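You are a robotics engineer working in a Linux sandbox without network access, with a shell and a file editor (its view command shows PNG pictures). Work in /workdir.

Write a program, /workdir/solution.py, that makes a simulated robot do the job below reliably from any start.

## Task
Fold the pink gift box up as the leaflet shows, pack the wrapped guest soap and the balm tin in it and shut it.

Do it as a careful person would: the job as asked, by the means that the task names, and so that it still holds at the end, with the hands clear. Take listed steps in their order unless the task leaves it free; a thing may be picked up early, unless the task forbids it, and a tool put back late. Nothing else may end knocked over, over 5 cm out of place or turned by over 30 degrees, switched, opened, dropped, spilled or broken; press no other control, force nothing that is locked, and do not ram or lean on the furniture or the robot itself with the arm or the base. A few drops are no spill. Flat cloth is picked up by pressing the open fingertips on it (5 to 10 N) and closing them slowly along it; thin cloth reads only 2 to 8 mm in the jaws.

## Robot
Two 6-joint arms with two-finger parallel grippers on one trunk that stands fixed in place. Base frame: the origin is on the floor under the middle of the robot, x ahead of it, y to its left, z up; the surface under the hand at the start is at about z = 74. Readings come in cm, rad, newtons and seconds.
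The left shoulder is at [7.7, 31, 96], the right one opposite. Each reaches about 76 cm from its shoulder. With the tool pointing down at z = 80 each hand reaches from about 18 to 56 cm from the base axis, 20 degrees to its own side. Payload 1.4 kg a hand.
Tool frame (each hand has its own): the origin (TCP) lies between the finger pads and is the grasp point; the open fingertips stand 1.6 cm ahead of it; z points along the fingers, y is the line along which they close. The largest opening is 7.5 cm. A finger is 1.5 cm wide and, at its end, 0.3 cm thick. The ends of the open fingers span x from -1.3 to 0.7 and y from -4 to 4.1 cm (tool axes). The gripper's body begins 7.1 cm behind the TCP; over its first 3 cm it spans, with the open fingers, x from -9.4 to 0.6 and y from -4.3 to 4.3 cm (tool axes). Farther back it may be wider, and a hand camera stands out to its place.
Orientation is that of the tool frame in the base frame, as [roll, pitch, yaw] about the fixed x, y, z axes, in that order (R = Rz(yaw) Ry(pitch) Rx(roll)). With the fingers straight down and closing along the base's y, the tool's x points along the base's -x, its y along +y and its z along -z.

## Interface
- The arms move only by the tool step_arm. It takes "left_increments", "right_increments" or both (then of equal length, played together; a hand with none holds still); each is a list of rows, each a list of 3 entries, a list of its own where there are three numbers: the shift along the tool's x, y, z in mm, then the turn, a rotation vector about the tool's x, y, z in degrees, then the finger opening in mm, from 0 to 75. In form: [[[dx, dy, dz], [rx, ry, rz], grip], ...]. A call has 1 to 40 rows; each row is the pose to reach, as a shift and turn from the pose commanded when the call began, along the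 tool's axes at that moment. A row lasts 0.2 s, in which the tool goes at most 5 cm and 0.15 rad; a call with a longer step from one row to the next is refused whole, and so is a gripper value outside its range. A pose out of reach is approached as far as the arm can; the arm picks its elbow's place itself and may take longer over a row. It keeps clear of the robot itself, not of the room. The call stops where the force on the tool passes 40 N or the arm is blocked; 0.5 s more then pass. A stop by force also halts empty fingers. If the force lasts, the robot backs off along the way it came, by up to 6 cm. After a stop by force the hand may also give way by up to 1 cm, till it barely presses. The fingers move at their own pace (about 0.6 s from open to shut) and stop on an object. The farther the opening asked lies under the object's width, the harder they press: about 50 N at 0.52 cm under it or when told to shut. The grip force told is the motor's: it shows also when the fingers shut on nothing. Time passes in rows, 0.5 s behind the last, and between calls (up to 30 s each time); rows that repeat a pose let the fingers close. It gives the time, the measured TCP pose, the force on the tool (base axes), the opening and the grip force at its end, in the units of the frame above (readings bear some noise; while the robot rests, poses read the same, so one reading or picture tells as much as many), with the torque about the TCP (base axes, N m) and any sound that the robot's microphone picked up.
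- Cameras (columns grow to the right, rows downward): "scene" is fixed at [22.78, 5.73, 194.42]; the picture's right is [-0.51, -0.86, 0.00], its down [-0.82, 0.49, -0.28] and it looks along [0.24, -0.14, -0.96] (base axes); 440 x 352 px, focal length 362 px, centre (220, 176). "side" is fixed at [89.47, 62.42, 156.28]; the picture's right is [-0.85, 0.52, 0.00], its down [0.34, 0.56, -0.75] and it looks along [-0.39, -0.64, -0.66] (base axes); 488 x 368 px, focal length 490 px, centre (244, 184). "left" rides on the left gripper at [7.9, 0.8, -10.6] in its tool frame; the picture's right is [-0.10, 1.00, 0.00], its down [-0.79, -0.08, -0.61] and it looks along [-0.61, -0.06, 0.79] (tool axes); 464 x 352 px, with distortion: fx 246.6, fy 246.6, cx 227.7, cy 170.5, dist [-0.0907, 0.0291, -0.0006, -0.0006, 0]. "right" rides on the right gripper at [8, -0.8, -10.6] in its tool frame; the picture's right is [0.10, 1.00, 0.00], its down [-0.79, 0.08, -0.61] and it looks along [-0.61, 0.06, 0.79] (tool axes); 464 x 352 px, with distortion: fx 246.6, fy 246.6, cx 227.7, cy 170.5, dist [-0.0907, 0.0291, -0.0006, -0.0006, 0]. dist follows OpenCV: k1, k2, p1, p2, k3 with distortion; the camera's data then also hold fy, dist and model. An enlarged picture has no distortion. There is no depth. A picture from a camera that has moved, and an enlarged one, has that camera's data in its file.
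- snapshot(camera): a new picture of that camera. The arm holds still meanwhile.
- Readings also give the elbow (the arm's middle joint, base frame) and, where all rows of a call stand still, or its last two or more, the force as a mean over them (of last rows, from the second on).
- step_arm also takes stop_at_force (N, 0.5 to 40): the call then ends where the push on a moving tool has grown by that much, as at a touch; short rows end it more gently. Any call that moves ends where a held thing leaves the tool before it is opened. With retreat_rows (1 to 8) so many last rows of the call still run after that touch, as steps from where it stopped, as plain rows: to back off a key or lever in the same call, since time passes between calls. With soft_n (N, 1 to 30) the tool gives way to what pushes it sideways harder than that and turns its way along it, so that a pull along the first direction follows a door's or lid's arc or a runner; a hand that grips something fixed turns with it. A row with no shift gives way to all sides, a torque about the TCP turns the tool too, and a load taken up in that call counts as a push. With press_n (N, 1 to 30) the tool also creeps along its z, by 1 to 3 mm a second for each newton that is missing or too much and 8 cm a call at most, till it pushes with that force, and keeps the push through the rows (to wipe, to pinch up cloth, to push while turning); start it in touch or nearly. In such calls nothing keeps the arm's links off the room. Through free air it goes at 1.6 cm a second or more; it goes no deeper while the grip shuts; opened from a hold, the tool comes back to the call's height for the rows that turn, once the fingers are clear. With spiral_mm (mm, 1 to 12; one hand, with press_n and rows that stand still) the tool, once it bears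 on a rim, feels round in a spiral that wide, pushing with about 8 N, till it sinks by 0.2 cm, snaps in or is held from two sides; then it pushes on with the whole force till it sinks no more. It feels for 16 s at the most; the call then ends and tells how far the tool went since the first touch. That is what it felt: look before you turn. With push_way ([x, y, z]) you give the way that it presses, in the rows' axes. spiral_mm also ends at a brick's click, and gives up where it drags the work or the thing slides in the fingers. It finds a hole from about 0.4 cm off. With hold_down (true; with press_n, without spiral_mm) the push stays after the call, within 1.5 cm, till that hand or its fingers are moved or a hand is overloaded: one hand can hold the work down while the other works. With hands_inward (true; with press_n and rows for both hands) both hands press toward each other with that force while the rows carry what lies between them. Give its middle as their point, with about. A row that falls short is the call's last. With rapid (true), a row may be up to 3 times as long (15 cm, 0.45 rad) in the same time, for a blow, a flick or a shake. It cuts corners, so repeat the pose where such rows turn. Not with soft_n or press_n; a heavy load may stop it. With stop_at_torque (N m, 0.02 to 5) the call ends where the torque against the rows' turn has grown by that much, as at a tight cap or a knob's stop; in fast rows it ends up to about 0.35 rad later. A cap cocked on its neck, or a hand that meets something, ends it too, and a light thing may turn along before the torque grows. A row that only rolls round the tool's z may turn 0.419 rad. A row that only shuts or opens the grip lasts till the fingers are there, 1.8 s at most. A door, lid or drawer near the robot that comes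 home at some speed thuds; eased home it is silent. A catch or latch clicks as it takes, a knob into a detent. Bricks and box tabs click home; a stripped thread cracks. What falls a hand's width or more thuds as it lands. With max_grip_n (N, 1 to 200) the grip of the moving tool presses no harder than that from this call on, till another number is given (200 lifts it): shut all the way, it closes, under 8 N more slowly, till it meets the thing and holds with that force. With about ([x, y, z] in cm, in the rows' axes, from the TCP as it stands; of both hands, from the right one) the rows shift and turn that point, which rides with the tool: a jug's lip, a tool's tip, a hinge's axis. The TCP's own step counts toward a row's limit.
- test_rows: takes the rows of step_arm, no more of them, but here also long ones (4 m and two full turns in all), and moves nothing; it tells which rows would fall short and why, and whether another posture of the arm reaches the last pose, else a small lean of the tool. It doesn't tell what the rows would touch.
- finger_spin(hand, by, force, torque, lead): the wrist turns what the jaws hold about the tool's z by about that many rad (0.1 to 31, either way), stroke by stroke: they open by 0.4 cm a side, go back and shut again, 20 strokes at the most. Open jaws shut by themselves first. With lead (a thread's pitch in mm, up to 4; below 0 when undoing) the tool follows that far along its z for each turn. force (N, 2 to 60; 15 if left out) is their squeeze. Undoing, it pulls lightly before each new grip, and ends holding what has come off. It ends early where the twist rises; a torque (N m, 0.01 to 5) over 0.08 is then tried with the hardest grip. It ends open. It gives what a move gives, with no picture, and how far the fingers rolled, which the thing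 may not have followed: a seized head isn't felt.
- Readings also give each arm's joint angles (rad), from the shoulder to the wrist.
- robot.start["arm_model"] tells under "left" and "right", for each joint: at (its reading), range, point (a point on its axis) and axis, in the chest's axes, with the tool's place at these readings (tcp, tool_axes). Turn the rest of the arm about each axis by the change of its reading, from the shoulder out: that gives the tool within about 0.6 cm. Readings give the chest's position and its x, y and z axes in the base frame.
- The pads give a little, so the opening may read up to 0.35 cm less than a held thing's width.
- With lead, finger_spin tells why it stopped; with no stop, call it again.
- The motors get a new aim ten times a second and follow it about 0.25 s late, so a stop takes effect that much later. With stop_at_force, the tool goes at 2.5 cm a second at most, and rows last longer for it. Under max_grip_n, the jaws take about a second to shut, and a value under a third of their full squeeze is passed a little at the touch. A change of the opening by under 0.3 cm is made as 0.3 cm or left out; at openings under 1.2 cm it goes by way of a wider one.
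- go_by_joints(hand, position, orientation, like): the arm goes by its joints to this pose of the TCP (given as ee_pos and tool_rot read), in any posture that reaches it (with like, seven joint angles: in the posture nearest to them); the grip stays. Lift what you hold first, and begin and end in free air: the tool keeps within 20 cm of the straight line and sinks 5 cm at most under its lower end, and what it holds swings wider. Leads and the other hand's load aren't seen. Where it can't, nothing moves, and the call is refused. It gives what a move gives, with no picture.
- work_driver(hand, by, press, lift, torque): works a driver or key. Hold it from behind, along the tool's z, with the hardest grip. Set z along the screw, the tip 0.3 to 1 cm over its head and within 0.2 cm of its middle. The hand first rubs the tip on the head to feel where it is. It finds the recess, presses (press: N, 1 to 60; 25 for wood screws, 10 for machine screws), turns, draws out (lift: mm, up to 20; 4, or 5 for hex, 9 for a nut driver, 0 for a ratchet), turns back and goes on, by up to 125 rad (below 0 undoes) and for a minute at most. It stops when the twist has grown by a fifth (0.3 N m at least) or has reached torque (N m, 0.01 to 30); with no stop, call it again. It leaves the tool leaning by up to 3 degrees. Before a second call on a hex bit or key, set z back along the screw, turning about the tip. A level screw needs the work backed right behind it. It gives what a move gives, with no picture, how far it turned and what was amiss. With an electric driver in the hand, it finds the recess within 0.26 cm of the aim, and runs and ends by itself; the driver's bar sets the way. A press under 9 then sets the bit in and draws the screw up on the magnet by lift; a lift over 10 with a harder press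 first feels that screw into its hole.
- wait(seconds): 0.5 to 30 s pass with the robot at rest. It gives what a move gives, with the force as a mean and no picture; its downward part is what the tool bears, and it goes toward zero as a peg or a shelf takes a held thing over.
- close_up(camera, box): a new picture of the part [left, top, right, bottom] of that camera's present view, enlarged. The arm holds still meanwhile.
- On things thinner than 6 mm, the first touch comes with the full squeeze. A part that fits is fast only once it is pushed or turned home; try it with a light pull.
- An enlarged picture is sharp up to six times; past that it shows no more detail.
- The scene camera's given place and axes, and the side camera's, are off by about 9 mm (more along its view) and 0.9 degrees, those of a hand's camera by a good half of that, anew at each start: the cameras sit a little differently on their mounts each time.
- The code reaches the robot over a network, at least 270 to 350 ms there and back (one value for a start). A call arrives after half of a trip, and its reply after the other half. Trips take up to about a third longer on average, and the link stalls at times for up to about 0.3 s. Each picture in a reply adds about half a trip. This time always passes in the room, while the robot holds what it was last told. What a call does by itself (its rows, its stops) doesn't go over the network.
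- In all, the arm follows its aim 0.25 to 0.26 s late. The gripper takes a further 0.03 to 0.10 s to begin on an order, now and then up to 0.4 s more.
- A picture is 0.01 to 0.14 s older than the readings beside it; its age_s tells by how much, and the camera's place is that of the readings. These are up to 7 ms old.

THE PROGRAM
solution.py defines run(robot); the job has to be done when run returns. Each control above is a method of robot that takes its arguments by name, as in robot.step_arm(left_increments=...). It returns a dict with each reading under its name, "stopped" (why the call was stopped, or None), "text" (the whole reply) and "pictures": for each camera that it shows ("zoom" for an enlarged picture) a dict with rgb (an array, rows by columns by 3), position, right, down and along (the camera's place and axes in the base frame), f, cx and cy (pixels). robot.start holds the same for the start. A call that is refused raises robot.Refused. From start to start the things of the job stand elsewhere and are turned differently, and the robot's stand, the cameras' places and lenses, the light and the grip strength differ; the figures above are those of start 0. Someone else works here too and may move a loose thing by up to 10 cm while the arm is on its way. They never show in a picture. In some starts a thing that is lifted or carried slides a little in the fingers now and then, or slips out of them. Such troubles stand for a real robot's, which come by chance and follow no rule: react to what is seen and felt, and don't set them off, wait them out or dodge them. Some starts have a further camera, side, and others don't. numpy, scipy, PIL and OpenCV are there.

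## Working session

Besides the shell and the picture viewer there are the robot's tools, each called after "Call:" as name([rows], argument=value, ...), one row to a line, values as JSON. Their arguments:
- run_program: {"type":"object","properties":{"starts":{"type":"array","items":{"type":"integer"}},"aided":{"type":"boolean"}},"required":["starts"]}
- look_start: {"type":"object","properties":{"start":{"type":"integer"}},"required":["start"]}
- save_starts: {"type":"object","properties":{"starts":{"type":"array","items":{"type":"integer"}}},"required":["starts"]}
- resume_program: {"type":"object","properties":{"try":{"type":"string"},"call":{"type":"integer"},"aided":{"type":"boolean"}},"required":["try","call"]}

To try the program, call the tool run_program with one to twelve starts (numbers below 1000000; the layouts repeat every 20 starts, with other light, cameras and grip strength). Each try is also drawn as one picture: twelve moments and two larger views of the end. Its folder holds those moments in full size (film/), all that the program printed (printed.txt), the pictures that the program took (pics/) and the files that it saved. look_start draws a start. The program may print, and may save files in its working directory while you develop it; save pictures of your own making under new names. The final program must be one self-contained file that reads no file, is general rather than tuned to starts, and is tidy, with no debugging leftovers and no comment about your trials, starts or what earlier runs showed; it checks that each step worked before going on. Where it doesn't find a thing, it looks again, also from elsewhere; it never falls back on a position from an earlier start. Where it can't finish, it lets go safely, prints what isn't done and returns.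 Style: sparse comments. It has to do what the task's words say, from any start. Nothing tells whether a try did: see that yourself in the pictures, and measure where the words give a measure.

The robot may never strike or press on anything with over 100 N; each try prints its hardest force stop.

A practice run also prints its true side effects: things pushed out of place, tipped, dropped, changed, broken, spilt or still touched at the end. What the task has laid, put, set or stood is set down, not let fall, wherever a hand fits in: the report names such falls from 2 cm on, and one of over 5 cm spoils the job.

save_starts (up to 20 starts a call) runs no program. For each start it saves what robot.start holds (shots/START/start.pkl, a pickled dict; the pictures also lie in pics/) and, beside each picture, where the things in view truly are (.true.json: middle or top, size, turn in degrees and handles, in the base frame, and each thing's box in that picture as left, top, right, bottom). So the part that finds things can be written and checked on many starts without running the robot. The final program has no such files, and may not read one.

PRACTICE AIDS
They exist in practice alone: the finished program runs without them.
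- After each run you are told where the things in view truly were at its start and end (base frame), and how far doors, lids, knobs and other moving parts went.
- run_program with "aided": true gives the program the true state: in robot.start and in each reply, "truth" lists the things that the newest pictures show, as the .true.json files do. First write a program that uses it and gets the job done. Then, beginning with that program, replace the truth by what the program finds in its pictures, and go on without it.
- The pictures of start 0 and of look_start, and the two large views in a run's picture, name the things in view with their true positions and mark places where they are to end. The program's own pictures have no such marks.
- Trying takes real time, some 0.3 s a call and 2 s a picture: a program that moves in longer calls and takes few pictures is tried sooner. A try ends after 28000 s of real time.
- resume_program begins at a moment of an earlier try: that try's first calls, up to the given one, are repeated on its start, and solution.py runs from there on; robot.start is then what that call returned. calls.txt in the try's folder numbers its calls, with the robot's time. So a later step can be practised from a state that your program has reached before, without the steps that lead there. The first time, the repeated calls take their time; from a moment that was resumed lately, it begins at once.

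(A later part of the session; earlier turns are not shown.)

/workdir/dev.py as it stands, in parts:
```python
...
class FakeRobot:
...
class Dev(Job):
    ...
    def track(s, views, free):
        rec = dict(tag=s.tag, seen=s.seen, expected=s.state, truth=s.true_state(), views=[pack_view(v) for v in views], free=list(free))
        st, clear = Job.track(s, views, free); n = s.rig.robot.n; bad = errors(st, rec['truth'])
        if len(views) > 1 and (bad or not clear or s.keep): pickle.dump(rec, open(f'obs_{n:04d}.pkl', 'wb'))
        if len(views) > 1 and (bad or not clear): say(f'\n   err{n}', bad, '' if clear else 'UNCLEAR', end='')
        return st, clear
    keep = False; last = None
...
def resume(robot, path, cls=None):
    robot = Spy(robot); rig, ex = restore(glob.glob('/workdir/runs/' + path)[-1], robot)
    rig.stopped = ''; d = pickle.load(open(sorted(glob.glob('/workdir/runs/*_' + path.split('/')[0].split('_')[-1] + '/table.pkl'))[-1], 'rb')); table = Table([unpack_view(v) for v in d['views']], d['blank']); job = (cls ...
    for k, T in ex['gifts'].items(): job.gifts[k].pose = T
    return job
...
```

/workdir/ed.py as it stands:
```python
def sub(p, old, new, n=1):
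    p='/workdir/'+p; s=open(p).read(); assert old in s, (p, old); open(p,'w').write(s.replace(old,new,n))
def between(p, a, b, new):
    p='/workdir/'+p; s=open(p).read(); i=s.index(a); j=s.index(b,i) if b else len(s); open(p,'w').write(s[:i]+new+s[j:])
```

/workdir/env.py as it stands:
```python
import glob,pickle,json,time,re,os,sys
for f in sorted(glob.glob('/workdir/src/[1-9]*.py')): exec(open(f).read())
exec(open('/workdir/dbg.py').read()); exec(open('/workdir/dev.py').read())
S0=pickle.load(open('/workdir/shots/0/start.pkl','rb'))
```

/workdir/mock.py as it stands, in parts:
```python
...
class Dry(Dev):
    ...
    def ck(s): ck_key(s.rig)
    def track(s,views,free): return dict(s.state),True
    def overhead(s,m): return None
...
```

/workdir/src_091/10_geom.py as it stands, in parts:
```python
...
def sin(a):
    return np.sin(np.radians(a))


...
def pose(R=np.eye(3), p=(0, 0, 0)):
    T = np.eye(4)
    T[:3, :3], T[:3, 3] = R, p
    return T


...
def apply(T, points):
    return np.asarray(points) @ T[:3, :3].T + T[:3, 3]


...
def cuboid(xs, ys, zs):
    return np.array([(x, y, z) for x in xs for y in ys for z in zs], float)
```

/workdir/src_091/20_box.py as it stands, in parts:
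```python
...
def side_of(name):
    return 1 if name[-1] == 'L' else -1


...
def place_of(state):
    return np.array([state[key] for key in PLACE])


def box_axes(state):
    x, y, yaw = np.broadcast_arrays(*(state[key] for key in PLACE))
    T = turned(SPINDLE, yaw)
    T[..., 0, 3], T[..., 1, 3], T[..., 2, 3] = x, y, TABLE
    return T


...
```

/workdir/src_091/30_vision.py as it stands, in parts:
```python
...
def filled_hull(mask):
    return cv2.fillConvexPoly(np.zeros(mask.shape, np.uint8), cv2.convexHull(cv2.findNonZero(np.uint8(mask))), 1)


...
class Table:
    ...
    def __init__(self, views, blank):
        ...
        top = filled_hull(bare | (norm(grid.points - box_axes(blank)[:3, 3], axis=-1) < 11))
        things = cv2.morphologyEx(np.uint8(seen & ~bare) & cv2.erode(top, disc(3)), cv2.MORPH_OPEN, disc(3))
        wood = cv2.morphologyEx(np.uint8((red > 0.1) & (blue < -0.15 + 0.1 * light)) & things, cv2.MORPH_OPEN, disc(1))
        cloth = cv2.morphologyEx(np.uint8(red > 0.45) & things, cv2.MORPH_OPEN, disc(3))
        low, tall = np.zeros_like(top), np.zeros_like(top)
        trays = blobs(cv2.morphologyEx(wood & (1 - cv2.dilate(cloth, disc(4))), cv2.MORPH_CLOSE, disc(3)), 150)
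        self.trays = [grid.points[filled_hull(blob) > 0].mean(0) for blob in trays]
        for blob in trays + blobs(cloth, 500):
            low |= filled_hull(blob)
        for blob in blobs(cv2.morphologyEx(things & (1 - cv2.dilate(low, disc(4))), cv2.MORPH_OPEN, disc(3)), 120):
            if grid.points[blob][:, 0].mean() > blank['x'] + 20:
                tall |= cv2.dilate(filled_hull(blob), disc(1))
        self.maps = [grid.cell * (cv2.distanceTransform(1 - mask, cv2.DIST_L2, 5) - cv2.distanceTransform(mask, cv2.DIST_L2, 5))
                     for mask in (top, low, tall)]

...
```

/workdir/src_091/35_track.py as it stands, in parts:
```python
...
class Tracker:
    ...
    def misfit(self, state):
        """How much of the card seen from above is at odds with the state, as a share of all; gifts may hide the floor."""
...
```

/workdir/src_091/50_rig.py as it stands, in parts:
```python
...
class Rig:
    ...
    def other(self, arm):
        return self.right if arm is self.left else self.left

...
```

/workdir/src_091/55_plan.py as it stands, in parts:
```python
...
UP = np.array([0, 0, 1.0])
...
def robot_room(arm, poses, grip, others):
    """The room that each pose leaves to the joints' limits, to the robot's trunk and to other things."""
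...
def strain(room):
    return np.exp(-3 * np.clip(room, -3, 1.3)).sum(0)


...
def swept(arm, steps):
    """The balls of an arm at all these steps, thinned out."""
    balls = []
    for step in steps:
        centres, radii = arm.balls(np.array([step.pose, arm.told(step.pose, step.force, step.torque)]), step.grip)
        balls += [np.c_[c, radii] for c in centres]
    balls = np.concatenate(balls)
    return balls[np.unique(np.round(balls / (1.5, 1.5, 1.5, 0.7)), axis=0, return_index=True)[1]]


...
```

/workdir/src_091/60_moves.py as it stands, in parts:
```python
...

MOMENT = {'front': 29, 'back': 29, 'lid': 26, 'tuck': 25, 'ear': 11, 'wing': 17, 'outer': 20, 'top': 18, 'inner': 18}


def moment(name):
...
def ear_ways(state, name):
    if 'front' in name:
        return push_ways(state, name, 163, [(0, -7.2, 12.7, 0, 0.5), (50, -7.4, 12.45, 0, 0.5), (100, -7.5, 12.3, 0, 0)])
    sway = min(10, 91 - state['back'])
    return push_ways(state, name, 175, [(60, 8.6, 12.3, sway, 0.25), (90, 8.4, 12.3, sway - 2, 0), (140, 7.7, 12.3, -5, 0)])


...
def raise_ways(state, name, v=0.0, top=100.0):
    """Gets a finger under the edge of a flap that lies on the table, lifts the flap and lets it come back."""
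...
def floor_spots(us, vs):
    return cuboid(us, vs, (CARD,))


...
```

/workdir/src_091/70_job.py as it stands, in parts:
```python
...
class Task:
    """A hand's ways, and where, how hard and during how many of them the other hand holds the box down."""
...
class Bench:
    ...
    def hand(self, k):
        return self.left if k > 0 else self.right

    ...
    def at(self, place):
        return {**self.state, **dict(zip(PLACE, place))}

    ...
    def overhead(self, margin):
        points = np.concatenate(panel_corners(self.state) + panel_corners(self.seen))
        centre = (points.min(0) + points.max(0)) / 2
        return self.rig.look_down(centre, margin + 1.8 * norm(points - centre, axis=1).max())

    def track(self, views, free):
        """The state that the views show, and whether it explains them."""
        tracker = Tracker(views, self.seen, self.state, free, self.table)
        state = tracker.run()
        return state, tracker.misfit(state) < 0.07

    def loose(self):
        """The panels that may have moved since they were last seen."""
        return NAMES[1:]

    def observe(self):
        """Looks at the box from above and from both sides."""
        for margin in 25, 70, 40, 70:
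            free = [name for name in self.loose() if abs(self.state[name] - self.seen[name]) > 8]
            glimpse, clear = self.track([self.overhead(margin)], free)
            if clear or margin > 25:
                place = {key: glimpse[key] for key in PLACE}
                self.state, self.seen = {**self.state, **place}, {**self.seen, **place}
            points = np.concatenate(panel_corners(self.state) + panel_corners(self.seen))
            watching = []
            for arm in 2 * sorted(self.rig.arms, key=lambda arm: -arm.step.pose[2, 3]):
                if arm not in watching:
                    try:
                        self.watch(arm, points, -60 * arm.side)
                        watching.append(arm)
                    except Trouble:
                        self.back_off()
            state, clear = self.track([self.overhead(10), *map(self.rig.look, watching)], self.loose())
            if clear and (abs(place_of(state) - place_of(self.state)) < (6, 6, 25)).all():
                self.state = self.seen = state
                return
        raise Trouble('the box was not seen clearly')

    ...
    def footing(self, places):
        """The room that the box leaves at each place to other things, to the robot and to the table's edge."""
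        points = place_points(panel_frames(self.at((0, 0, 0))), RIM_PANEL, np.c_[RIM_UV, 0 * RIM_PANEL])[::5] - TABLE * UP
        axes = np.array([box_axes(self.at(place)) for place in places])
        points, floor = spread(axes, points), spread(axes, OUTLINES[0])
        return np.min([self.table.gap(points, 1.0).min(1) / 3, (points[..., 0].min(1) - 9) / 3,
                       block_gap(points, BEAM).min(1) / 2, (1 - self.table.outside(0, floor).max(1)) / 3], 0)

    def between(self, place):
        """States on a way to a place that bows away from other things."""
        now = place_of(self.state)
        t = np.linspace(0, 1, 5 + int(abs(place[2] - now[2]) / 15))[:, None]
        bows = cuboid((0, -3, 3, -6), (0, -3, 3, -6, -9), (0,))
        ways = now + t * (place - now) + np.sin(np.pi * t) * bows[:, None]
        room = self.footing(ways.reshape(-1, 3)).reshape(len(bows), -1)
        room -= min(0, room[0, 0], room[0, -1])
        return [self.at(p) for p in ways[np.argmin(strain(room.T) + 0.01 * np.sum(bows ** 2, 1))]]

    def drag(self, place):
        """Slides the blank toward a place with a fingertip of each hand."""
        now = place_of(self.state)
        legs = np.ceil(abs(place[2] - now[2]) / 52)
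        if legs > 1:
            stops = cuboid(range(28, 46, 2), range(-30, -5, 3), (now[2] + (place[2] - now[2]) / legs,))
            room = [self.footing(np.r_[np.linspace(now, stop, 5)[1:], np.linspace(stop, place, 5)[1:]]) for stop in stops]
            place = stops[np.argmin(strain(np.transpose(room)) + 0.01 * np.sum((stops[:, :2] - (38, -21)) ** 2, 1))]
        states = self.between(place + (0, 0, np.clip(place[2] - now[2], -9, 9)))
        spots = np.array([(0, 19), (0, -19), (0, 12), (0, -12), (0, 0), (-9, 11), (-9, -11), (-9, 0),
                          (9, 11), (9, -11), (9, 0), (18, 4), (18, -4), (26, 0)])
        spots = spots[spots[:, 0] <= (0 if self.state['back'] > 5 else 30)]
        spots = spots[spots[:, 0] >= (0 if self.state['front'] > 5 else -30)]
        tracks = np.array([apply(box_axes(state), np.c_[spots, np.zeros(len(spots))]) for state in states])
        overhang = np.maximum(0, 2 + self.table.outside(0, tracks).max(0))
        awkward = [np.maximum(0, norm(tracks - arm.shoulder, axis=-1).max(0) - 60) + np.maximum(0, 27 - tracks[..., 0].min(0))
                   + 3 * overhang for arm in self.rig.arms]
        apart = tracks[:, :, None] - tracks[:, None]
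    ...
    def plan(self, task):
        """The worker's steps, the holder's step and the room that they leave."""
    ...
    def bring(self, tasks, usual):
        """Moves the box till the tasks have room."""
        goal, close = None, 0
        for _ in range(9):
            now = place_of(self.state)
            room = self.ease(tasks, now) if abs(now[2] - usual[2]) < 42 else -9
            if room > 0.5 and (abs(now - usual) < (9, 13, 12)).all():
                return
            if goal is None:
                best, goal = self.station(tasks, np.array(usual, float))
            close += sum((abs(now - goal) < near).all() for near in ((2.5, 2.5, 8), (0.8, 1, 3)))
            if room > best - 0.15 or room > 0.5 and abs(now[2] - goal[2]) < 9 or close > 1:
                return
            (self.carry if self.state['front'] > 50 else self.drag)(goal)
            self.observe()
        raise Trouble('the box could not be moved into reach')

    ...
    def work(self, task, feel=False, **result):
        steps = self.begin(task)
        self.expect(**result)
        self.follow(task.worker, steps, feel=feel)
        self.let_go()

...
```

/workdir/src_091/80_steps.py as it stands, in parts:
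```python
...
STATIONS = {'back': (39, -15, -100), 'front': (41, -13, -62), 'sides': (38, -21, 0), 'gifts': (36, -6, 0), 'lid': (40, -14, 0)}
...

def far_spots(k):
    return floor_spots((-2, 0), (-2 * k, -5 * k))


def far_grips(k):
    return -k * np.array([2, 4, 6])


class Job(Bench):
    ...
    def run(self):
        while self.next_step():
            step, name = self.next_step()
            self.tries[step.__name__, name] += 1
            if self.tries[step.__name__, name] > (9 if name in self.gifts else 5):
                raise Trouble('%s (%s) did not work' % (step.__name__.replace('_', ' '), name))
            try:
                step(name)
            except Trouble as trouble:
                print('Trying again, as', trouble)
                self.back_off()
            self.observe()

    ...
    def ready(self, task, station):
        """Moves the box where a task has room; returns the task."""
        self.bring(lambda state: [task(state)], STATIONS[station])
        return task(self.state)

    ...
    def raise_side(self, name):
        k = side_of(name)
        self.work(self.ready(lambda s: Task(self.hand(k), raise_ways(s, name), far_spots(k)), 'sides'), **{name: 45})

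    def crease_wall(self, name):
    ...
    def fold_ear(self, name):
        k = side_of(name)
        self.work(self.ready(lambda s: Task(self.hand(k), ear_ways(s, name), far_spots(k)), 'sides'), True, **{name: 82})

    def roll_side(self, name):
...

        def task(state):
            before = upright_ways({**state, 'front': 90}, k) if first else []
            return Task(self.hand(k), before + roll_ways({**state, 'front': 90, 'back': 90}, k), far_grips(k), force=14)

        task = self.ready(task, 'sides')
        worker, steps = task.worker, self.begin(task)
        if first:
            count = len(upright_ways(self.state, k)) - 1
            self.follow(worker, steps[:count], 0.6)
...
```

```bash
cd /workdir; ./lg.py '091:1[015]' 'pack|tuck|lid|raise_wall front|roll|lock' 250 | cut -c1-300
```

```text
== 091_start10
r1.0/1.0 ~94>41 lag0.9  => back=41 lid=9 [n145]
crease_wall back r1.2/0.7 ~138>138 lag0.7 142 lag0.7 ~147/9>148/-8 lag0.8 ~154>90 lag1.1  => back=90 lid=-8 tuck=-1 beL=-24 beR=-24 x=39.2 y=-13.3 [n189]
raise_wall front drag [41 -13 -62]  => back=82 x=40.8 yaw=-60.6 [n202]
r0.5/0.9 ~96>47 lag1.7  => front=47 [n243]
roll_side innerL r0.5/0.3 ~45/1/1>45/1/1 lag0.6 ~90/82/84>90/82/84 lag1.4 [577]>> heard: click, click  => front=89 back=89 beL=90 wL=1 oL=90 tL=82 iL=97 [n588]
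lock_side topL  => tL=89 iL=90 [n607]
raise_side outerR r0.6/0.7 ~90>45 lag0.7  => lid=-9 wR=-2 oR=45 tR=4 [n649]
roll_side innerR r0.8/0.8 ~90/82/84>90/82/84 lag1.1 [676]>> heard: click, click  => feR=90 oR=90 tR=80 iR=99 [n686]
lock_side topR  => tR=90 iR=89 [n705]
pack tin spot [-0.3 0.1] spot [-0.3 0.2]  => [n733]
spot [-0.1 0]  => [n742]
pack soap spot [-0.4 -0] spot [-0.2 0.1] [757]>> stopped in row 10 (left hand): the held thing left the tool !! back off  => [n768]
pack soap spot [-0.4 0.3] spot [-0.7 0.4]  => [n793]
spot [-0.1 0.1] spot [-0.2 0.1]  => [n807]
lower_lid lid r0.9/0.8 ~85/4>47/2 lag0.3  => back=91 lid=47 tuck=2 wR=88 [n958]
crease_tuck tuck r0.9/1.3 ~76/84>47/53 lag1.0  => back=89 tuck=53 [n988]
tuck_in tuck r0.8/1.9 ~64/119>72/98 lag1.4 74/99 76/99 76/99 76/102 75/105 lag2.4 err1019 wL+18  => front=86 lid=71 tuck=102 x=35.1 y=-13.9 [n1019]
press_lid lid ~87/92>91/88 lag0.8 err1039 wL+15  => front=89 lid=91 tuck=88 [n1039]
 => 
== 091_start11
r0.8/2.5 ~98>44 lag0.8  => back=43 lid=5 [n133]
crease_wall back r0.9/0.7 ~138>138 lag0.8 142 lag0.6 ~146/4>146/-8 lag0.5 ~153>89 lag1.2  => back=89 lid=-8 tuck=-1 beL=-23 beR=-23 y=-13.3 [n178]
raise_wall front drag [41 -13 -62]  => back=83 x=40.2 yaw=-62.8 [n193]
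r0.4/0.7 ~88>43 lag1.4  => front=43 x=40.6 y=-13.5 yaw=-65.5 [n234]
roll_side innerL carry [36 -15 0]  => front=86 back=71 x=36.1 y=-15.5 [n500]
r0.8/0.5 ~45/1/1>45/1/1 lag0.5 ~90/78/91>90/78/91 lag1.7 [531]>> heard: click, click  => front=89 back=90 feL=90 beL=90 oL=90 tL=80 iL=99 [n541]
lock_side topL  => tL=91 iL=89 [n558]
roll_side innerR r0.8/0.8 ~90/79/89>90/79/89 lag1.0 [620]>> heard: click, click  => feR=90 oR=90 tR=81 iR=98 x=36.5 [n630]
lock_side topR  => tR=90 iR=89 [n648]
pack tin spot [0.2 -0.2] spot [0.2 0.3] !! back off  => [n673]
pack tin spot [0.2 -0.1] spot [0.2 0.2]  => [n702]
spot [-0.1 0.2]  => [n712]
pack soap spot [0.1 -0.1] spot [0.1 0]  => [n740]
spot [0 0.2] spot [-0.2 -0]  => [n754]
lower_lid lid r1.0/0.7 ~84/4>46/2 lag0.3  => back=91 lid=46 tuck=2 [n907]
crease_tuck tuck r0.9/1.3 ~77/80>47/53 lag0.8  => back=89 tuck=53 [n938]
tuck_in tuck r0.8/1.9 ~67/113>76/100 lag1.3 91/88 92/88 92/88 92/88 92/88 lag2.3  => front=89 lid=92 tuck=88 [n969]
press_lid lid ~92/88>92/88 lag0.7  => [n986]
 => 
== 091_start15
r1.0/2.2 ~98>44 lag0.5  => back=44 lid=5 [n122]
crease_wall back r1.1/0.7 ~138>138 lag0.5 143 lag0.4 ~148/5>148/-8 lag0.8 ~155>90 lag1.2  => back=90 lid=-8 tuck=-1 beL=-26 beR=-26 y=-14.0 [n168]
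raise_wall front r0.3/-0.0 MOVED [2.4 0.8 1.2] err [-0.1 -0.1 0.1] !! back off  => back=82 lid=-28 wR=-1 x=40.2 y=-13.4 yaw=-91.0 [n185]
raise_wall front drag [37 -19 -62]  => back=77 x=37.2 y=-17.1 yaw=-67.0 [n197]
r0.4/0.6 ~94>46 lag1.6  => front=46 yaw=-69.1 [n238]
roll_side innerL carry [36 -15 12]  => front=86 y=-15.2 yaw=10.7 [n484]
r0.8/0.0 ~46/1/1>46/1/1 lag0.6 ~90/85/81>90/85/81 lag1.7 [521]>> heard: click, click  => front=89 back=88 lid=-23 beL=90 oL=90 tL=81 iL=98 [n531]
lock_side topL  => tL=90 iL=90 [n548]
roll_side innerR r1.0/0.8 ~90/82/84>90/82/84 lag1.1 [614]>> heard: click, click  => feR=90 beR=90 oR=90 tR=83 iR=97 x=36.7 [n624]
lock_side topR  => tR=92 iR=88 [n642]
pack tin spot [0.2 0.2] spot [0 0]  => lid=-30 [n670]
spot [0 -0]  => [n681]
pack soap spot [0.1 0] spot [-0.1 -0.1]  => [n709]
spot [0 0.2] spot [0.1 -0]  => [n722]
lower_lid lid r0.9/0.9 ~86/3>48/2 lag0.5  => back=91 lid=48 tuck=2 wR=88 [n889]
crease_tuck tuck r0.7/1.1 ~80/75>49/50 lag0.8  => back=89 tuck=50 [n918]
tuck_in tuck r0.8/1.6 ~66/113>73/98 lag1.1 74/99 77/98 78/98 78/101 77/104 lag2.2  => front=86 lid=73 tuck=100 x=33.4 y=-6.4 [n948]
press_lid lid ~88/91>91/88 lag1.0  => front=89 back=91 lid=91 tuck=88 [n966]
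 => 
```

```bash
cd /workdir; for n in $(seq 656 666); do grep "^$n " runs/091_start11/trace.txt | sed 's/x=.*innerR=[0-9]*//' | cut -c1-220; done; echo; for n in $(seq 752 760); do grep "^$n " runs/091_start10/trace.txt | sed 's/x=.*innerR=[0-9]*//' | cut -c1-220; done; sed -n '300,392p' src/60_moves.py
```

```text
656 1543 snapshot  back earR=90 lid=-7 wingR=1 | soap [32.4 24.3 75.4] 92 |  tin [32.1 33.7 75.3] 92 | left w0.00 g0 [0] | right w0.00 g0 [0]
657 1543 close_up  back earR=90 lid=-7 wingR=1 | soap [32.4 24.3 75.4] 92 |  tin [32.1 33.7 75.3] 92 | left w0.00 g0 [0] | right w0.00 g0 [0]
658 1546 step_arm  back earR=90 lid=-7 wingR=1 | soap [32.4 24.3 75.4] 92 |  tin [30.6 31.1 75.3] 95 | left w7.20 g0 [32.3 33.3 80.2] | right w7.50 g0 [ 33.4 -47.9  95.7]
659 1548 step_arm  back earR=90 lid=-7 wingR=1 | soap [32.4 24.3 75.4] 92 |  tin [30.6 31.1 75.3] 95 | left w7.20 g0 [32.2 33.3 76.6] | right w7.50 g0 [ 33.4 -48.   95.7]
660 1553 step_arm  back earR=90 lid=-7 wingR=1 | soap [32.5 24.1 75.4] 93 |  tin [31.4 30.1 75.3] 87 | left w0.00 g0 [32.  33.4 76.6] | right w7.50 g0 [ 33.4 -48.   95.7]
661 1554 step_arm  back earR=90 lid=-7 wingR=1 | soap [32.5 24.1 75.4] 93 |  tin [31.4 30.1 75.3] 87 | left w0.00 g0 [32.  33.4 76.6] | right w7.50 g0 [ 33.4 -48.   95.7]
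662 1556 step_arm  back earR=90 lid=-7 wingR=1 | soap [32.5 24.1 75.4] 93 |  tin [31.4 30.1 75.3] 87 | left w0.00 g0 [32.  33.4 76.6] | right w7.50 g0 [ 33.4 -48.   95.7]
663 1557 step_arm  back earR=90 lid=-7 wingR=1 | soap [32.5 24.1 75.4] 93 |  tin [31.4 30.1 75.3] 87 | left w0.00 g0 [32.  33.4 76.5] | right w7.50 g0 [ 33.4 -48.   95.7]
664 1560 step_arm  back earR=90 lid=-7 wingR=1 | soap [32.5 24.1 75.4] 93 |  tin [31.4 30.1 75.3] 87 | left w0.00 g0 [31.7 35.  80.6] | right w7.50 g0 [ 33.4 -48.   95.7]
665 1562 step_arm  back earR=90 lid=-7 wingR=1 | soap [32.5 24.1 75.4] 93 |  tin [31.4 30.1 75.3] 87 | left w0.00 g0 [31.7 35.  80.6] | right w7.50 g0 [ 33.4 -48.   95.8]
666 1563 step_arm  back earR=90 lid=-7 wingR=1 | soap [32.5 24.1 75.4] 93 |  tin [31.4 30.1 75.3] 87 | left w0.00 g0 [31.7 35.  80.6] | right w7.50 g0 [ 33.4 -48.   95.8]

752 1756 step_arm  topR=90 front earR=90 outerR=90 back earR=90 innerL=90 back earL=90 topL=89 front=89 front earL=90 outerL=90 back=89 wingR=-1 lid=-8 | soap [40.5 30.2 75.4] -27 |  tin [ 36.4 -18.6  75.2] -69 | left w7
753 1759 step_arm  topR=90 front earR=90 outerR=90 back earR=90 innerL=90 back earL=90 topL=89 front=89 front earL=90 outerL=90 back=89 wingR=-1 lid=-8 | soap [40.5 30.1 75.4] -27 |  tin [ 36.4 -18.6  75.2] -69 | left w4
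754 1761 step_arm  topR=90 front earR=90 outerR=90 back earR=90 innerL=90 back earL=90 topL=89 front=89 front earL=90 outerL=90 back=89 wingR=-1 lid=-8 | soap [40.5 30.1 75.4] -27 |  tin [ 36.4 -18.6  75.2] -69 | left w4
755 1763 step_arm  topR=90 front earR=90 outerR=90 back earR=90 innerL=90 back earL=90 topL=89 front=89 front earL=90 outerL=90 back=89 wingR=-1 lid=-8 | soap [40.  30.1 78.3] -27 |  tin [ 36.4 -18.6  75.2] -69 | left w4
756 1763 close_up  topR=90 front earR=90 outerR=90 back earR=90 innerL=90 back earL=90 topL=89 front=89 front earL=90 outerL=90 back=89 wingR=-1 lid=-8 | soap [40.  30.1 78.3] -27 |  tin [ 36.4 -18.6  75.2] -69 | left w0
757 1767 step_arm  topR=90 front earR=90 outerR=90 back earR=90 innerL=90 back earL=90 topL=89 front=89 front earL=90 outerL=90 back=89 wingR=-1 lid=-8 | soap [37.4 16.6 75. ] -11 |  tin [ 36.4 -18.6  75.2] -69 | left w0
758 1768 step_arm  topR=90 front earR=90 outerR=90 back earR=90 innerL=90 back earL=90 topL=89 front=89 front earL=90 outerL=90 back=89 wingR=-1 lid=-8 | soap [37.4 16.6 75. ] -11 |  tin [ 36.4 -18.6  75.2] -69 | left w0
759 1770 step_arm  topR=90 front earR=90 outerR=90 back earR=90 innerL=90 back earL=90 topL=89 front=89 front earL=90 outerL=90 back=89 wingR=-1 lid=-8 | soap [37.4 16.6 75. ] -11 |  tin [ 36.4 -18.6  75.2] -69 | left w0
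760 1771 step_arm  topR=90 front earR=90 outerR=90 back earR=90 innerL=90 back earL=90 topL=89 front=89 front earL=90 outerL=90 back=89 wingR=-1 lid=-8 | soap [37.4 16.6 75. ] -11 |  tin [ 36.4 -18.6  75.2] -69 | left w0
    return [poke({**state, 'lid': a, 'tuck': 95}, 'lid', (21.8, 0), force, off, 0.5) for a, force, off in angles]


def lower_ways(state, v):
    """Brings the lid down by its tuck, wings inside, so that it stays half shut."""
    def way(lid, force=0.0, off=0.0):
        return poke({**state, 'lid': lid, 'tuck': state['tuck'] + 2 * force, 'wingL': 85, 'wingR': 85},
                    'tuck', (28.1, v), force, off)

    now = state['lid']
    ways = [way(now, off=1.5), way(now)] + [way(a, 1.8) for a in (15, 30, 45, 60, 75, 87) if a > now + 7]
    return ways + [way(70, 0.6), way(52), way(50, off=1.5)]


# ---------------------------------------------------------------- the gifts
# A gift's pose lies at the middle of its underside, with x along its length.

def gift_evidence(view):
    """A map that is 1 where a view shows neither table, wood, card nor cloth, and one that tells lilac from green."""
    colour, clear = shades(cv2.GaussianBlur(view.rgb, (0, 0), 0.8)), view.hidden == 0
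    plain = clear & (abs(colour[..., 1] + 0.02) < 0.1) & (abs(colour[..., 2] + 0.08) < 0.15) & (colour[..., 0] > 4.4)
    light, red, blue = np.moveaxis(colour - np.median(colour[plain if plain.any() else clear], 0), -1, 0)
    odd = np.clip(np.max([light - 0.12, blue - 0.06, -0.06 - red], 0) / 0.06, 0, 1)
    for blob in blobs(clear & (red - blue > 0.2) & (light > -1.2), 1500):
        odd = np.maximum(odd, filled_hull(blob))
    return (2 * odd * np.clip((0.22 + blue - red) / 0.14, 0, 1) * np.clip((light + 1.3) / 0.3, 0, 1) - 1) * clear, red + blue


class Gift:
    def __init__(self, name, size, berth, turns):
        self.name, self.size, self.berth, self.turns = name, np.array(size), np.array(berth), turns
        self.pose, self.round = None, size[0] == size[1]
        rim = [(cos(a), sin(a), 0) for a in range(0, 360, 15)] if self.round else [(1, 1, 0), (-1, 1, 0), (-1, -1, 0), (1, -1, 0)]
        self.outline = self.size * rim / 2

    def find(self, views, centre, reach, cell):
        """The pose near the centre at which the gift's top fits the views best, and how well, from 0 to 1."""
        axis, half = np.arange(-reach - 6, reach + 6, cell), int(7 / cell)
        top = np.r_[centre[:2], centre[2] + self.size[2]]
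        points = top + cuboid(axis, axis, (0,)).reshape(len(axis), -1, 3)
        maps, best = [], (-np.inf, None)
        for view in views:
            evidence, tint = gift_evidence(view)
            wrong = np.clip(((tint if self.round else -tint) - 0.15) / 0.15, 0, 1) * (evidence > 0)
            maps.append(sample(np.float32(evidence - wrong), view.project(points)) * view.shows(points))
        for yaw in range(0, 1 if self.round else 180, 4):
            outline, score = self.outline @ rz(yaw).T, 0
            for view, image in zip(views, maps):
                lean = (view.T[:3, 3] - top) * min(1.2, self.size[2] / (view.T[2, 3] - top[2]))
                face, whole = (cv2.fillConvexPoly(np.zeros((2 * half + 1,) * 2, np.float32),
                                                  cv2.convexHull(np.int32(16 * (shape[:, 1::-1] / cell + half))), 1, shift=4)
                               for shape in (0.96 * outline, np.r_[outline, outline + lean]))
                ring = cv2.dilate(whole, disc(int(0.8 / cell))) - whole
                score += cv2.filter2D(image, -1, face / face.sum() - ring / ring.sum(), borderType=cv2.BORDER_CONSTANT)
            _, top_score, _, (j, i) = cv2.minMaxLoc(score, np.uint8(norm(points - top, axis=-1) < reach))
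            best = max(best, (top_score / 2 / len(views), pose(rz(yaw), points[i, j] - self.size[2] * UP)), key=lambda option: option[0])
        return best

    def picks(self):
        """Hand poses that grip it where it lies, for each of the grips."""
        return np.array([self.pose @ pose(rz(turn)) for turn in self.turns])[None] @ GRIPS[:, None]

    def places(self, state):
        """Hand poses that hold it in its berth in the box, for each of the grips."""
        turns = range(0, 360, 90) if len(self.turns) == 2 else self.turns
        return np.array([box_axes(state) @ pose(rz(turn), (*self.berth, CARD)) for turn in turns])[None] @ GRIPS[:, None]


TILTS = cuboid(range(-36, 37, 6), (-10, -5, 0, 5, 10), (0,))
GRIPS = np.array([pose(rx(roll) @ ry(lean) @ DOWN, (0, 0, 0.4 + 0.6 * sin(abs(lean)) + 2.5 * sin(abs(roll))))
                  for lean, roll, _ in TILTS])
GRIP_COST = 0.3 * (TILTS[:, 0] / 36) ** 2 + 0.6 * (TILTS[:, 1] / 10) ** 2


def in_box(state, T):
    return (abs(apply(inv(box_axes(state)), T[:3, 3])[:2]) < (5.5, 8.5)).all()


def ferry(pick, place, state):
    """Hand poses that take a gift low over the table, over the box's wall and above its berth."""
    B = box_axes(state)
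    start, end = (apply(inv(B), T[:3, 3]) for T in (pick, place))
    stops = [start, end]
    if start[0] > -6 and not in_box(state, pick):
        stops.insert(1, np.array([-1.5, 21 * np.sign(start[1]), 0]))
    points = np.concatenate([np.linspace(a, b, 7)[1:] for a, b in zip(stops, stops[1:])])
    points = np.r_[[start], points]
    beside = norm(np.maximum(abs(points[:, :2]) - (5.8, 9), 0), axis=1)
    points[:, 2] = end[2] + (1.0 if in_box(state, pick) else np.interp(beside, (6, 11), (8.6, 3.6)))
    turn = np.degrees(rvec(place[:3, :3] @ pick[:3, :3].T)[2])
    return np.array([pose(rz(turn * min(1, i / 6)) @ pick[:3, :3], p) for i, p in enumerate(apply(B, points))])
```

```bash
cd /workdir; export OMP_NUM_THREADS=1 OPENBLAS_NUM_THREADS=1; cat > t63.py <<'EOF'
from env import *
os.chdir('/tmp/mock')
for ck,name in (('091_start8/ck_0310.pkl','front earL'),('091_start8/ck_0441.pkl','front earR'),('091_start16/ck_0420.pkl','front earR'),('091_start15/ck_0365.pkl','front earR')):
    job=resume(FakeRobot(S0),ck); k=side_of(name)
    for place in (place_of(job.state),(38,-21,0),(36,-15,0),(40,-15,0),(40,-10,0),(40,-18,12),(40,-18,-12)):
        s=job.at(place)
        t=Task(job.hand(k),ear_ways({**s,'front':89.3},name),far_grips(k),force=14); room=job.plan(t)[2]
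        t2=Task(job.hand(k),ear_ways(s,name),far_spots(k),force=22); r2=job.plan(t2)[2]
        print(name,np.round(place),room[:-1].min(0).round(1),room[-1].round(1),'| floor',r2[:-1].min(0).round(1),r2[-1].round(1))
    if 'R' in name: break
EOF
time python t63.py
```

```text
front earL [ 39. -21.  -0.] [2.4 1.4 2.  1.3] [2.4 3.5 1.1 3.1] | floor [2.5 0.8 2.  1.2] [2.1 1.4 1.6 1.8]
front earL [ 38 -21   0] [2.4 1.3 2.  1.3] [2.4 3.3 1.1 3.1] | floor [2.5 0.9 2.  1. ] [2.  1.3 1.7 1.7]
front earL [ 36 -15   0] [2.2 1.2 2.  0.9] [2.5 2.6 1.2 3.1] | floor [2.  0.7 2.  0.6] [1.6 2.3 1.4 1.1]
front earL [ 40 -15   0] [2.4 1.6 2.  1.2] [2.6 3.9 1.2 3.1] | floor [1.4 0.9 2.  1. ] [2.1 3.3 1.6 1.6]
front earL [ 40 -10   0] [1.9 1.6 2.  1.2] [2.5 3.8 1.2 3.1] | floor [1.6 0.8 2.  1. ] [2.  3.3 1.5 1.6]
front earL [ 40 -18  12] [2.5 1.2 2.  1.1] [1.7 4.2 1.2 3.1] | floor [2.5 0.8 2.  0.8] [2.  2.1 1.6 1.8]
front earL [ 40 -18 -12] [1.9 1.3 2.  1.2] [2.9 3.9 1.6 3.2] | floor [1.8 1.2 2.  1.1] [2.2 3.  1.5 1.6]
front earR [ 34. -21.  17.] [1.3 2.5 2.  1.3] [1.3 1.2 1.  2.9] | floor [1.8 1.3 2.  1.1] [0.9 2.6 1.9 1. ]
front earR [ 38 -21   0] [1.9 1.2 2.  1.2] [1.1 2.3 1.7 1.4] | floor [1.8 1.2 1.4 1.2] [0.6 1.2 1.3 1. ]
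front earR [ 36 -15   0] [2.  1.4 2.  0.8] [1.2 2.4 1.7 1.4] | floor [1.3 0.9 2.  0.9] [1.2 1.3 1.2 1. ]
front earR [ 40 -15   0] [1.5 1.7 2.  1.4] [1.2 3.  1.6 1.4] | floor [1.5 1.6 1.2 1.2] [1.1 2.5 1.3 1. ]
front earR [ 40 -10   0] [1.1 1.4 2.  1.4] [1.4 3.5 1.7 1.4] | floor [1.1 1.3 2.  1.3] [1.3 2.5 0.8 1. ]
front earR [ 40 -18  12] [1.6 2.9 2.  1. ] [1.5 2.3 1.  2.9] | floor [1.5 2.1 1.8 1.2] [0.8 1.9 1.6 1.1]
front earR [ 40 -18 -12] [1.5 1.1 2.  0.9] [1.5 2.9 1.  2.9] | floor [1.4 1.  1.8 0.9] [0.7 2.2 2.  1. ]
real	0m39.104s
user	0m38.153s
sys	0m0.660s
```

```bash
cd /workdir; export OMP_NUM_THREADS=1 OPENBLAS_NUM_THREADS=1; python - <<'EOF'
from ed import *
sub('src/60_moves.py',"""[(0, -7.2, 12.7, 0, 0.5), (50, -7.4, 12.45, 0, 0.5), (100, -7.5, 12.3, 0, 0)])""","""[(0, -8.2, 12.6, 0, 0.2), (100, -8.2, 12.3, 0, 0)])""")
sub('src/60_moves.py',"""[(60, 8.6, 12.3, sway, 0.25), (90,""","""[(60, 8.6, 12.5, sway, 0.35), (90,""")
EOF
cat > t63.py <<'EOF'
from env import *
os.chdir('/tmp/mock')
for ck,name in (('091_start8/ck_0382.pkl','back earL'),('091_start8/ck_0484.pkl','back earR')):
    job=resume(FakeRobot(S0),ck); k=side_of(name)
    for place in (place_of(job.state),(38,-21,0),(36,-15,0),(40,-15,0),(36,-18,12),(36,-18,-12)):
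        s=job.at(place); out=[]
        for vs in ((0,),(2*k,),(-2*k,)):
            t2=Task(job.hand(k),ear_ways(s,name),floor_spots((-3,-1.5,0),vs),force=22); r2=job.plan(t2)[2]; out+=[r2[:-1].min(0).round(1),r2[-1].round(1),'|']
        print(name,np.round(place),*out)
EOF
time python t63.py
```

```text
back earL [ 37. -21.   0.] [0.8 2.3 1.  0.5] [1.3 0.9 1.  0.6] | [1.  2.1 1.4 0.2] [1.6 1.3 1.  0.9] | [0.8 2.3 1.2 0.5] [1.5 1.  1.2 0.7] |
back earL [ 38 -21   0] [0.5 2.6 1.1 0.4] [1.2 1.  1.1 0.7] | [0.5 2.4 0.8 0.4] [1.  0.8 0.9 0.6] | [0.5 2.6 1.  0.4] [1.4 1.5 1.2 0.7] |
back earL [ 36 -15   0] [1.2 2.  0.7 0.5] [0.7 2.4 0.7 0.6] | [1.2 1.9 0.8 0.5] [0.6 0.6 0.9 0.3] | [1.2 1.9 1.  0.5] [1.2 1.  1.  0.8] |
back earL [ 40 -15   0] [1.5 3.1 0.4 0.1] [1.  1.2 0.9 0.9] | [1.5 3.1 0.4 0.1] [0.6 1.1 0.9 0.7] | [1.5 3.1 0.4 0.1] [1.3 1.6 1.  0.9] |
back earL [ 36 -18  12] [0.8 1.2 1.  0.6] [1.2 1.3 1.3 0.9] | [0.9 1.2 1.2 0.6] [1.  0.9 1.5 1. ] | [1.  1.2 2.  0.6] [1.3 1.5 1.2 0.8] |
back earL [ 36 -18 -12] [0.3 2.8 1.5 0.2] [1.  2.3 1.1 0.4] | [0.3 2.5 1.5 0.2] [1.2 2.5 1.2 0.8] | [0.3 2.5 1.5 0.2] [2.  2.8 1.6 1. ] |
back earR [ 36. -15.   0.] [0.7 2.4 1.6 0.4] [0.7 0.7 0.7 0.8] | [0.7 1.8 1.  0.2] [0.7 0.7 1.1 0.9] | [0.7 2.4 1.6 0.4] [0.8 0.7 1.4 0.7] |
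back earR [ 38 -21   0] [ 0.7  2.3  0.9 -0. ] [-0.3  1.8  1.3  0.6] | [ 0.7  2.5  1.8 -0. ] [-0.6  0.9  1.9  0.6] | [ 0.7  2.3  1.2 -0. ] [0.2 2.4 1.6 1.1] |
back earR [ 36 -15   0] [0.7 2.4 1.6 0.4] [0.7 0.7 0.7 0.8] | [0.7 1.8 1.  0.2] [0.7 0.7 1.1 1. ] | [0.7 2.4 1.6 0.4] [0.8 0.7 1.4 0.7] |
back earR [ 40 -15   0] [ 1.   3.2  1.5 -0. ] [0.6 1.6 1.6 1. ] | [ 1.   3.2  1.3 -0. ] [0.3 1.5 1.4 0.9] | [ 1.   2.2  1.7 -0. ] [0.8 2.  1.2 0.5] |
back earR [ 36 -18  12] [0.5 2.4 1.1 0. ] [0.5 2.7 1.2 1.4] | [0.5 2.4 1.1 0. ] [0.1 2.9 1.  0.7] | [0.5 2.4 1.2 0. ] [0.8 1.1 1.6 1. ] |
back earR [ 36 -18 -12] [1.1 1.2 1.5 0.3] [0.6 2.7 1.4 1.1] | [1.1 1.1 1.1 0.3] [0.4 2.5 1.1 0.8] | [1.1 1.2 2.  0.3] [0.9 2.7 1.7 1.1] |
real	3m0.185s
user	2m57.439s
sys	0m1.269s
```

```bash
cd /workdir; export OMP_NUM_THREADS=1 OPENBLAS_NUM_THREADS=1; python - <<'EOF'
from ed import *
p='src/80_steps.py'
sub(p,"""        self.work(self.ready(lambda s: Task(self.hand(k), ear_ways(s, name), far_spots(k)), 'sides'), True, **{name: 82})
""","""
        def task(state):
            if 'front' in name:
                return Task(self.hand(k), ear_ways({**state, 'front': UPRIGHT}, name), far_grips(k), force=14)
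            return Task(self.hand(k), ear_ways(state, name), floor_spots((-3, 0), (0, -2 * k)), force=22)

        self.work(self.ready(task, 'sides'), True, **{name: 85})
""")
sub(p,"""def far_spots(k):
    return floor_spots((-2, 0), (-2 * k, -5 * k))


""","")
sub(p,"""        self.work(self.ready(lambda s: Task(self.hand(k), raise_ways(s, name), far_spots(k)), 'sides'), **{name: 45})
""","""        spots = floor_spots((-2, 0), (-2 * k, -5 * k))
        self.work(self.ready(lambda s: Task(self.hand(k), raise_ways(s, name), spots), 'sides'), **{name: 45})
""")
sub(p,"(9 if name in self.gifts else 5)","(10 if name in self.gifts else 7)")
import re
for f in ('src/60_moves.py','src/70_job.py'):
    t=open(f).read(); open(f,'w').write(t.replace('89.3','UPRIGHT'))
sub('src/60_moves.py',"'top': 18, 'inner': 18}\n","'top': 18, 'inner': 18}\nUPRIGHT = 89.3\n")
# maps
p='src/30_vision.py'
sub(p,"""            low |= filled_hull(blob)
""","""            cv2.fillConvexPoly(low, np.int32(cv2.boxPoints(cv2.minAreaRect(cv2.findNonZero(np.uint8(blob)))) + 0.5), 1)
""")
# forearm margin
sub('src/55_plan.py',"""        balls += [np.c_[c, radii] for c in centres]
""","""        radii[-11:] += 1.5
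        balls += [np.c_[c, radii] for c in centres]
""")
sub('src/55_plan.py',"at all these steps, thinned out.","at all these steps, thinned out, with more room round its links.")
p='src/70_job.py'
sub(p,"""        for margin in 25, 70, 40, 70:
""","""        for margin, most in (25, 0.07), (70, 0.07), (40, 0.1), (70, 0.2):
""")
sub(p,"""            glimpse, clear = self.track([self.overhead(margin)], free)
            if clear or margin > 25:""","""            glimpse, misfit = self.track([self.overhead(margin)], free)
            if misfit < most or margin > 25:""")
sub(p,"""            state, clear = self.track([self.overhead(10), *map(self.rig.look, watching)], self.loose())
            if clear and (abs""","""            state, misfit = self.track([self.overhead(10), *map(self.rig.look, watching)], self.loose())
            if misfit < most and (abs""")
sub(p,'''"""The state that the views show, and whether it explains them."""''','''"""The state that the views show, and the share of the card that it does not explain."""''')
sub(p,"return state, tracker.misfit(state) < 0.07","return state, tracker.misfit(state)")
sub('dev.py',"st, clear = Job.track(s, views, free); n","st, misfit = Job.track(s, views, free); clear = misfit < .07; n")
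sub('dev.py',"'' if clear else 'UNCLEAR', end='')\n        return st, clear","'' if clear else 'UNCLEAR%.2f' % misfit, end='')\n        return st, misfit")
sub('mock.py',"return dict(s.state),True","return dict(s.state),0")
sub(p,"""            if room > best - 0.15 or room > 0.5 and abs(now[2] - goal[2]) < 9 or close > 1:
""","""            turn = abs(now[2] - goal[2])
            if room > best - 0.15 and turn < 20 or room > 0.5 and turn < 9 or close > 1:
""")
between(p,"    def between(self, place):","        spots = np.array([(0, 19)",'''    def passage(self, ways):
        """The strain of these rows of places, also where the turn lags behind."""
        turn = ways[..., 2] - self.state['yaw']
        late = ways - np.clip(turn, -16, 16)[..., None] * UP
        room = self.footing(np.concatenate([ways, late], 1).reshape(-1, 3)).reshape(len(ways), -1)
        return strain(room.T - min(0, room[:, 0].max(), room[:, ways.shape[1] - 1].max()))

    def between(self, place):
        """States on a way to a place that bows away from other things."""
        now = place_of(self.state)
        t = np.linspace(0, 1, 5 + int(abs(place[2] - now[2]) / 15))[:, None]
        bows = cuboid((0, -3, 3, -6), (0, -3, 3, -6, -9), (0,))
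        ways = now + t * (place - now) + np.sin(np.pi * t) * bows[:, None]
        return [self.at(p) for p in ways[np.argmin(self.passage(ways) + 0.02 * np.sum(bows ** 2, 1))]]

    def drag(self, place):
        """Slides the blank toward a place with a fingertip of each hand."""
        now = place_of(self.state)
        legs = np.ceil(abs(place[2] - now[2]) / 52)
        if legs > 1:
            stops = cuboid(range(28, 46, 2), range(-30, -5, 3), (now[2] + (place[2] - now[2]) / legs,))
            ways = np.concatenate([np.linspace(now, stops, 7, axis=1), np.linspace(stops, place, 5, axis=1)[:, 1:]], 1)
            place = stops[np.argmin(self.passage(ways) + 0.02 * np.sum((stops[:, :2] - (38, -21)) ** 2, 1))]
        states = self.between(place + (0, 0, np.clip(place[2] - now[2], -9, 9)))
''')
EOF
cat > t64.py <<'EOF'
from env import *
os.chdir('/tmp/mock')
class Stop(Exception): pass
for ck in sys.argv[1:]:
    job=resume(FakeRobot(S0),ck); goal=np.array(STATIONS['front' if job.state['back']>50 else 'back'],float)
    b0=job.between; out={}
    def b(p): s=b0(p); out['s']=s; return s
    job.between=b
    def gf(arm,step): out[arm.name]=step
    job.go_first=job.go=gf; job.confirm=lambda:None
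    def must(paths,**o): out['p']=paths
    job.must=must; t=time.time(); st=job.state; job.drag(goal); job.state=st
    P=np.array([place_of(s) for s in out['s']]); late=P-np.clip(P[:,2]-st['yaw'],-16,16)[:,None]*UP
    print(ck,' '.join('%.0f,%.0f,%.0f'%tuple(p) for p in P),job.footing(P).round(1),job.footing(late).round(1))
    others=None
    for a,p in out['p'].items():
        oth=job.rig.other(a); r=robot_room(a,np.array([s.pose for s in p]),0,swept(oth,out['p'][oth]))
        print('   ',a.name,apply(inv(box_axes(st)),p[0].pose[:3,3])[:2].round(),r.min(1).round(1),end='')
    print(' t%.0f'%(time.time()-t))
EOF
python t64.py 091_start14/ck_0049.pkl 091_start16/ck_0049.pkl 091_start8/ck_0045.pkl 091_start16/ck_0193.pkl 091_start8/ck_0191.pkl 091_start10/ck_0189.pkl 091_start14/ck_0194.pkl 091_start15/ck_0168.pkl 091_start11/ck_0178.pkl
```

```text
091_start14/ck_0049.pkl 32,-4,27 31,-7,19 30,-10,12 30,-13,5 30,-16,-3 31,-18,-10 32,-21,-17 34,-24,-24 [-0.3  0.5  1.   2.3  2.4  2.   1.4  0.8] [-0.3  0.2  1.   1.4  2.   2.   1.4  0.8]
    left [ 0. 19.] [0.9 0.9 0.4]    right [  0. -12.] [2.6 1.4 0.1] t6
091_start16/ck_0049.pkl 36,-4,35 35,-7,27 34,-9,19 33,-12,12 33,-14,4 34,-16,-4 35,-19,-11 36,-21,-19 [0.  0.9 1.5 1.8 2.2 2.3 1.8 1.3] [0.  0.9 1.2 1.2 1.5 2.  1.9 1.3]
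    left [-0. 19.] [1.6 1.2 1.7]    right [ -0. -19.] [2.4 1.3 1.7] t4
091_start8/ck_0045.pkl 27,1,16 28,-2,9 29,-6,3 29,-9,-4 30,-12,-11 31,-15,-18 31,-18,-25 32,-21,-31 [0.6 1.5 1.6 2.4 2.3 1.8 1.3 1. ] [0.6 1.4 1.6 1.7 2.3 1.8 1.4 0.9]
    left [ 0. 19.] [1.2 1.2 0.8]    right [  0. -12.] [1.5 1.4 0.9] t9
091_start16/ck_0193.pkl 38,-13,-98 38,-13,-92 39,-13,-85 39,-13,-79 40,-13,-72 40,-13,-66 41,-13,-59 41,-13,-53 [1.9 2.1 2.2 2.3 2.5 2.6 2.5 2.4] [1.9 2.  2.1 2.3 2.6 2.6 2.8 2.7]
    left [ -9. -11.] [ 0.7  1.5 -0.7]    right [ 0. 12.] [ 3.3  5.5 -0.7] t11
091_start8/ck_0191.pkl 39,-13,-102 40,-13,-95 40,-13,-88 40,-13,-81 40,-13,-74 41,-13,-67 41,-13,-60 41,-13,-53 [1.4 1.3 1.3 1.3 1.5 1.7 1.3 1.3] [1.4 1.3 1.3 1.1 1.  1.  1.3 1.5]
    left [-9. 11.] [1.4 4.3 0.8]    right [ -9. -11.] [1.7 0.6 0.4] t9
091_start10/ck_0189.pkl 39,-13,-98 38,-13,-92 37,-13,-85 37,-13,-79 37,-13,-72 38,-13,-66 39,-13,-59 41,-13,-53 [1.4 1.7 1.7 1.6 1.7 1.9 1.7 1.3] [1.4 1.6 1.6 1.6 1.7 1.7 1.3 0.9]
    left [-9. 11.] [1.2 5.1 0.3]    right [  0. -12.] [1.5 0.6 0.5] t9
091_start14/ck_0194.pkl 37,-14,-91 38,-14,-85 38,-13,-78 39,-13,-72 40,-13,-66 40,-13,-59 41,-13,-53 [1.7 1.8 2.  1.5 0.9 0.8 0.7] [1.7 1.9 2.  1.9 1.7 1.7 1. ]
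    left [-9. 11.] [1.2 5.5 1. ]    right [ -9. -11.] [2.5 1.2 1. ] t3
091_start15/ck_0168.pkl 38,-14,-94 37,-15,-87 36,-16,-80 36,-17,-73 37,-16,-67 39,-15,-60 41,-13,-53 [ 1.2  1.5  1.3  1.2  0.2 -0.5 -1.2] [ 1.2  1.5  1.3  1.4  1.7  0.8 -0.7]
    left [-9. 11.] [1.1 4.  0.7]    right [ -9. -11.] [0.4 1.  0.4] t10
091_start11/ck_0178.pkl 38,-13,-90 38,-13,-84 39,-13,-77 39,-13,-71 40,-13,-65 40,-13,-59 41,-13,-53 [1.9 2.1 2.2 2.4 2.7 2.7 2.7] [1.9 2.1 2.3 2.4 2.6 2.7 2.6]
    left [-9. 11.] [1.1 3.8 0.4]    right [ -9. -11.] [0.4 0.7 0.5] t10
```

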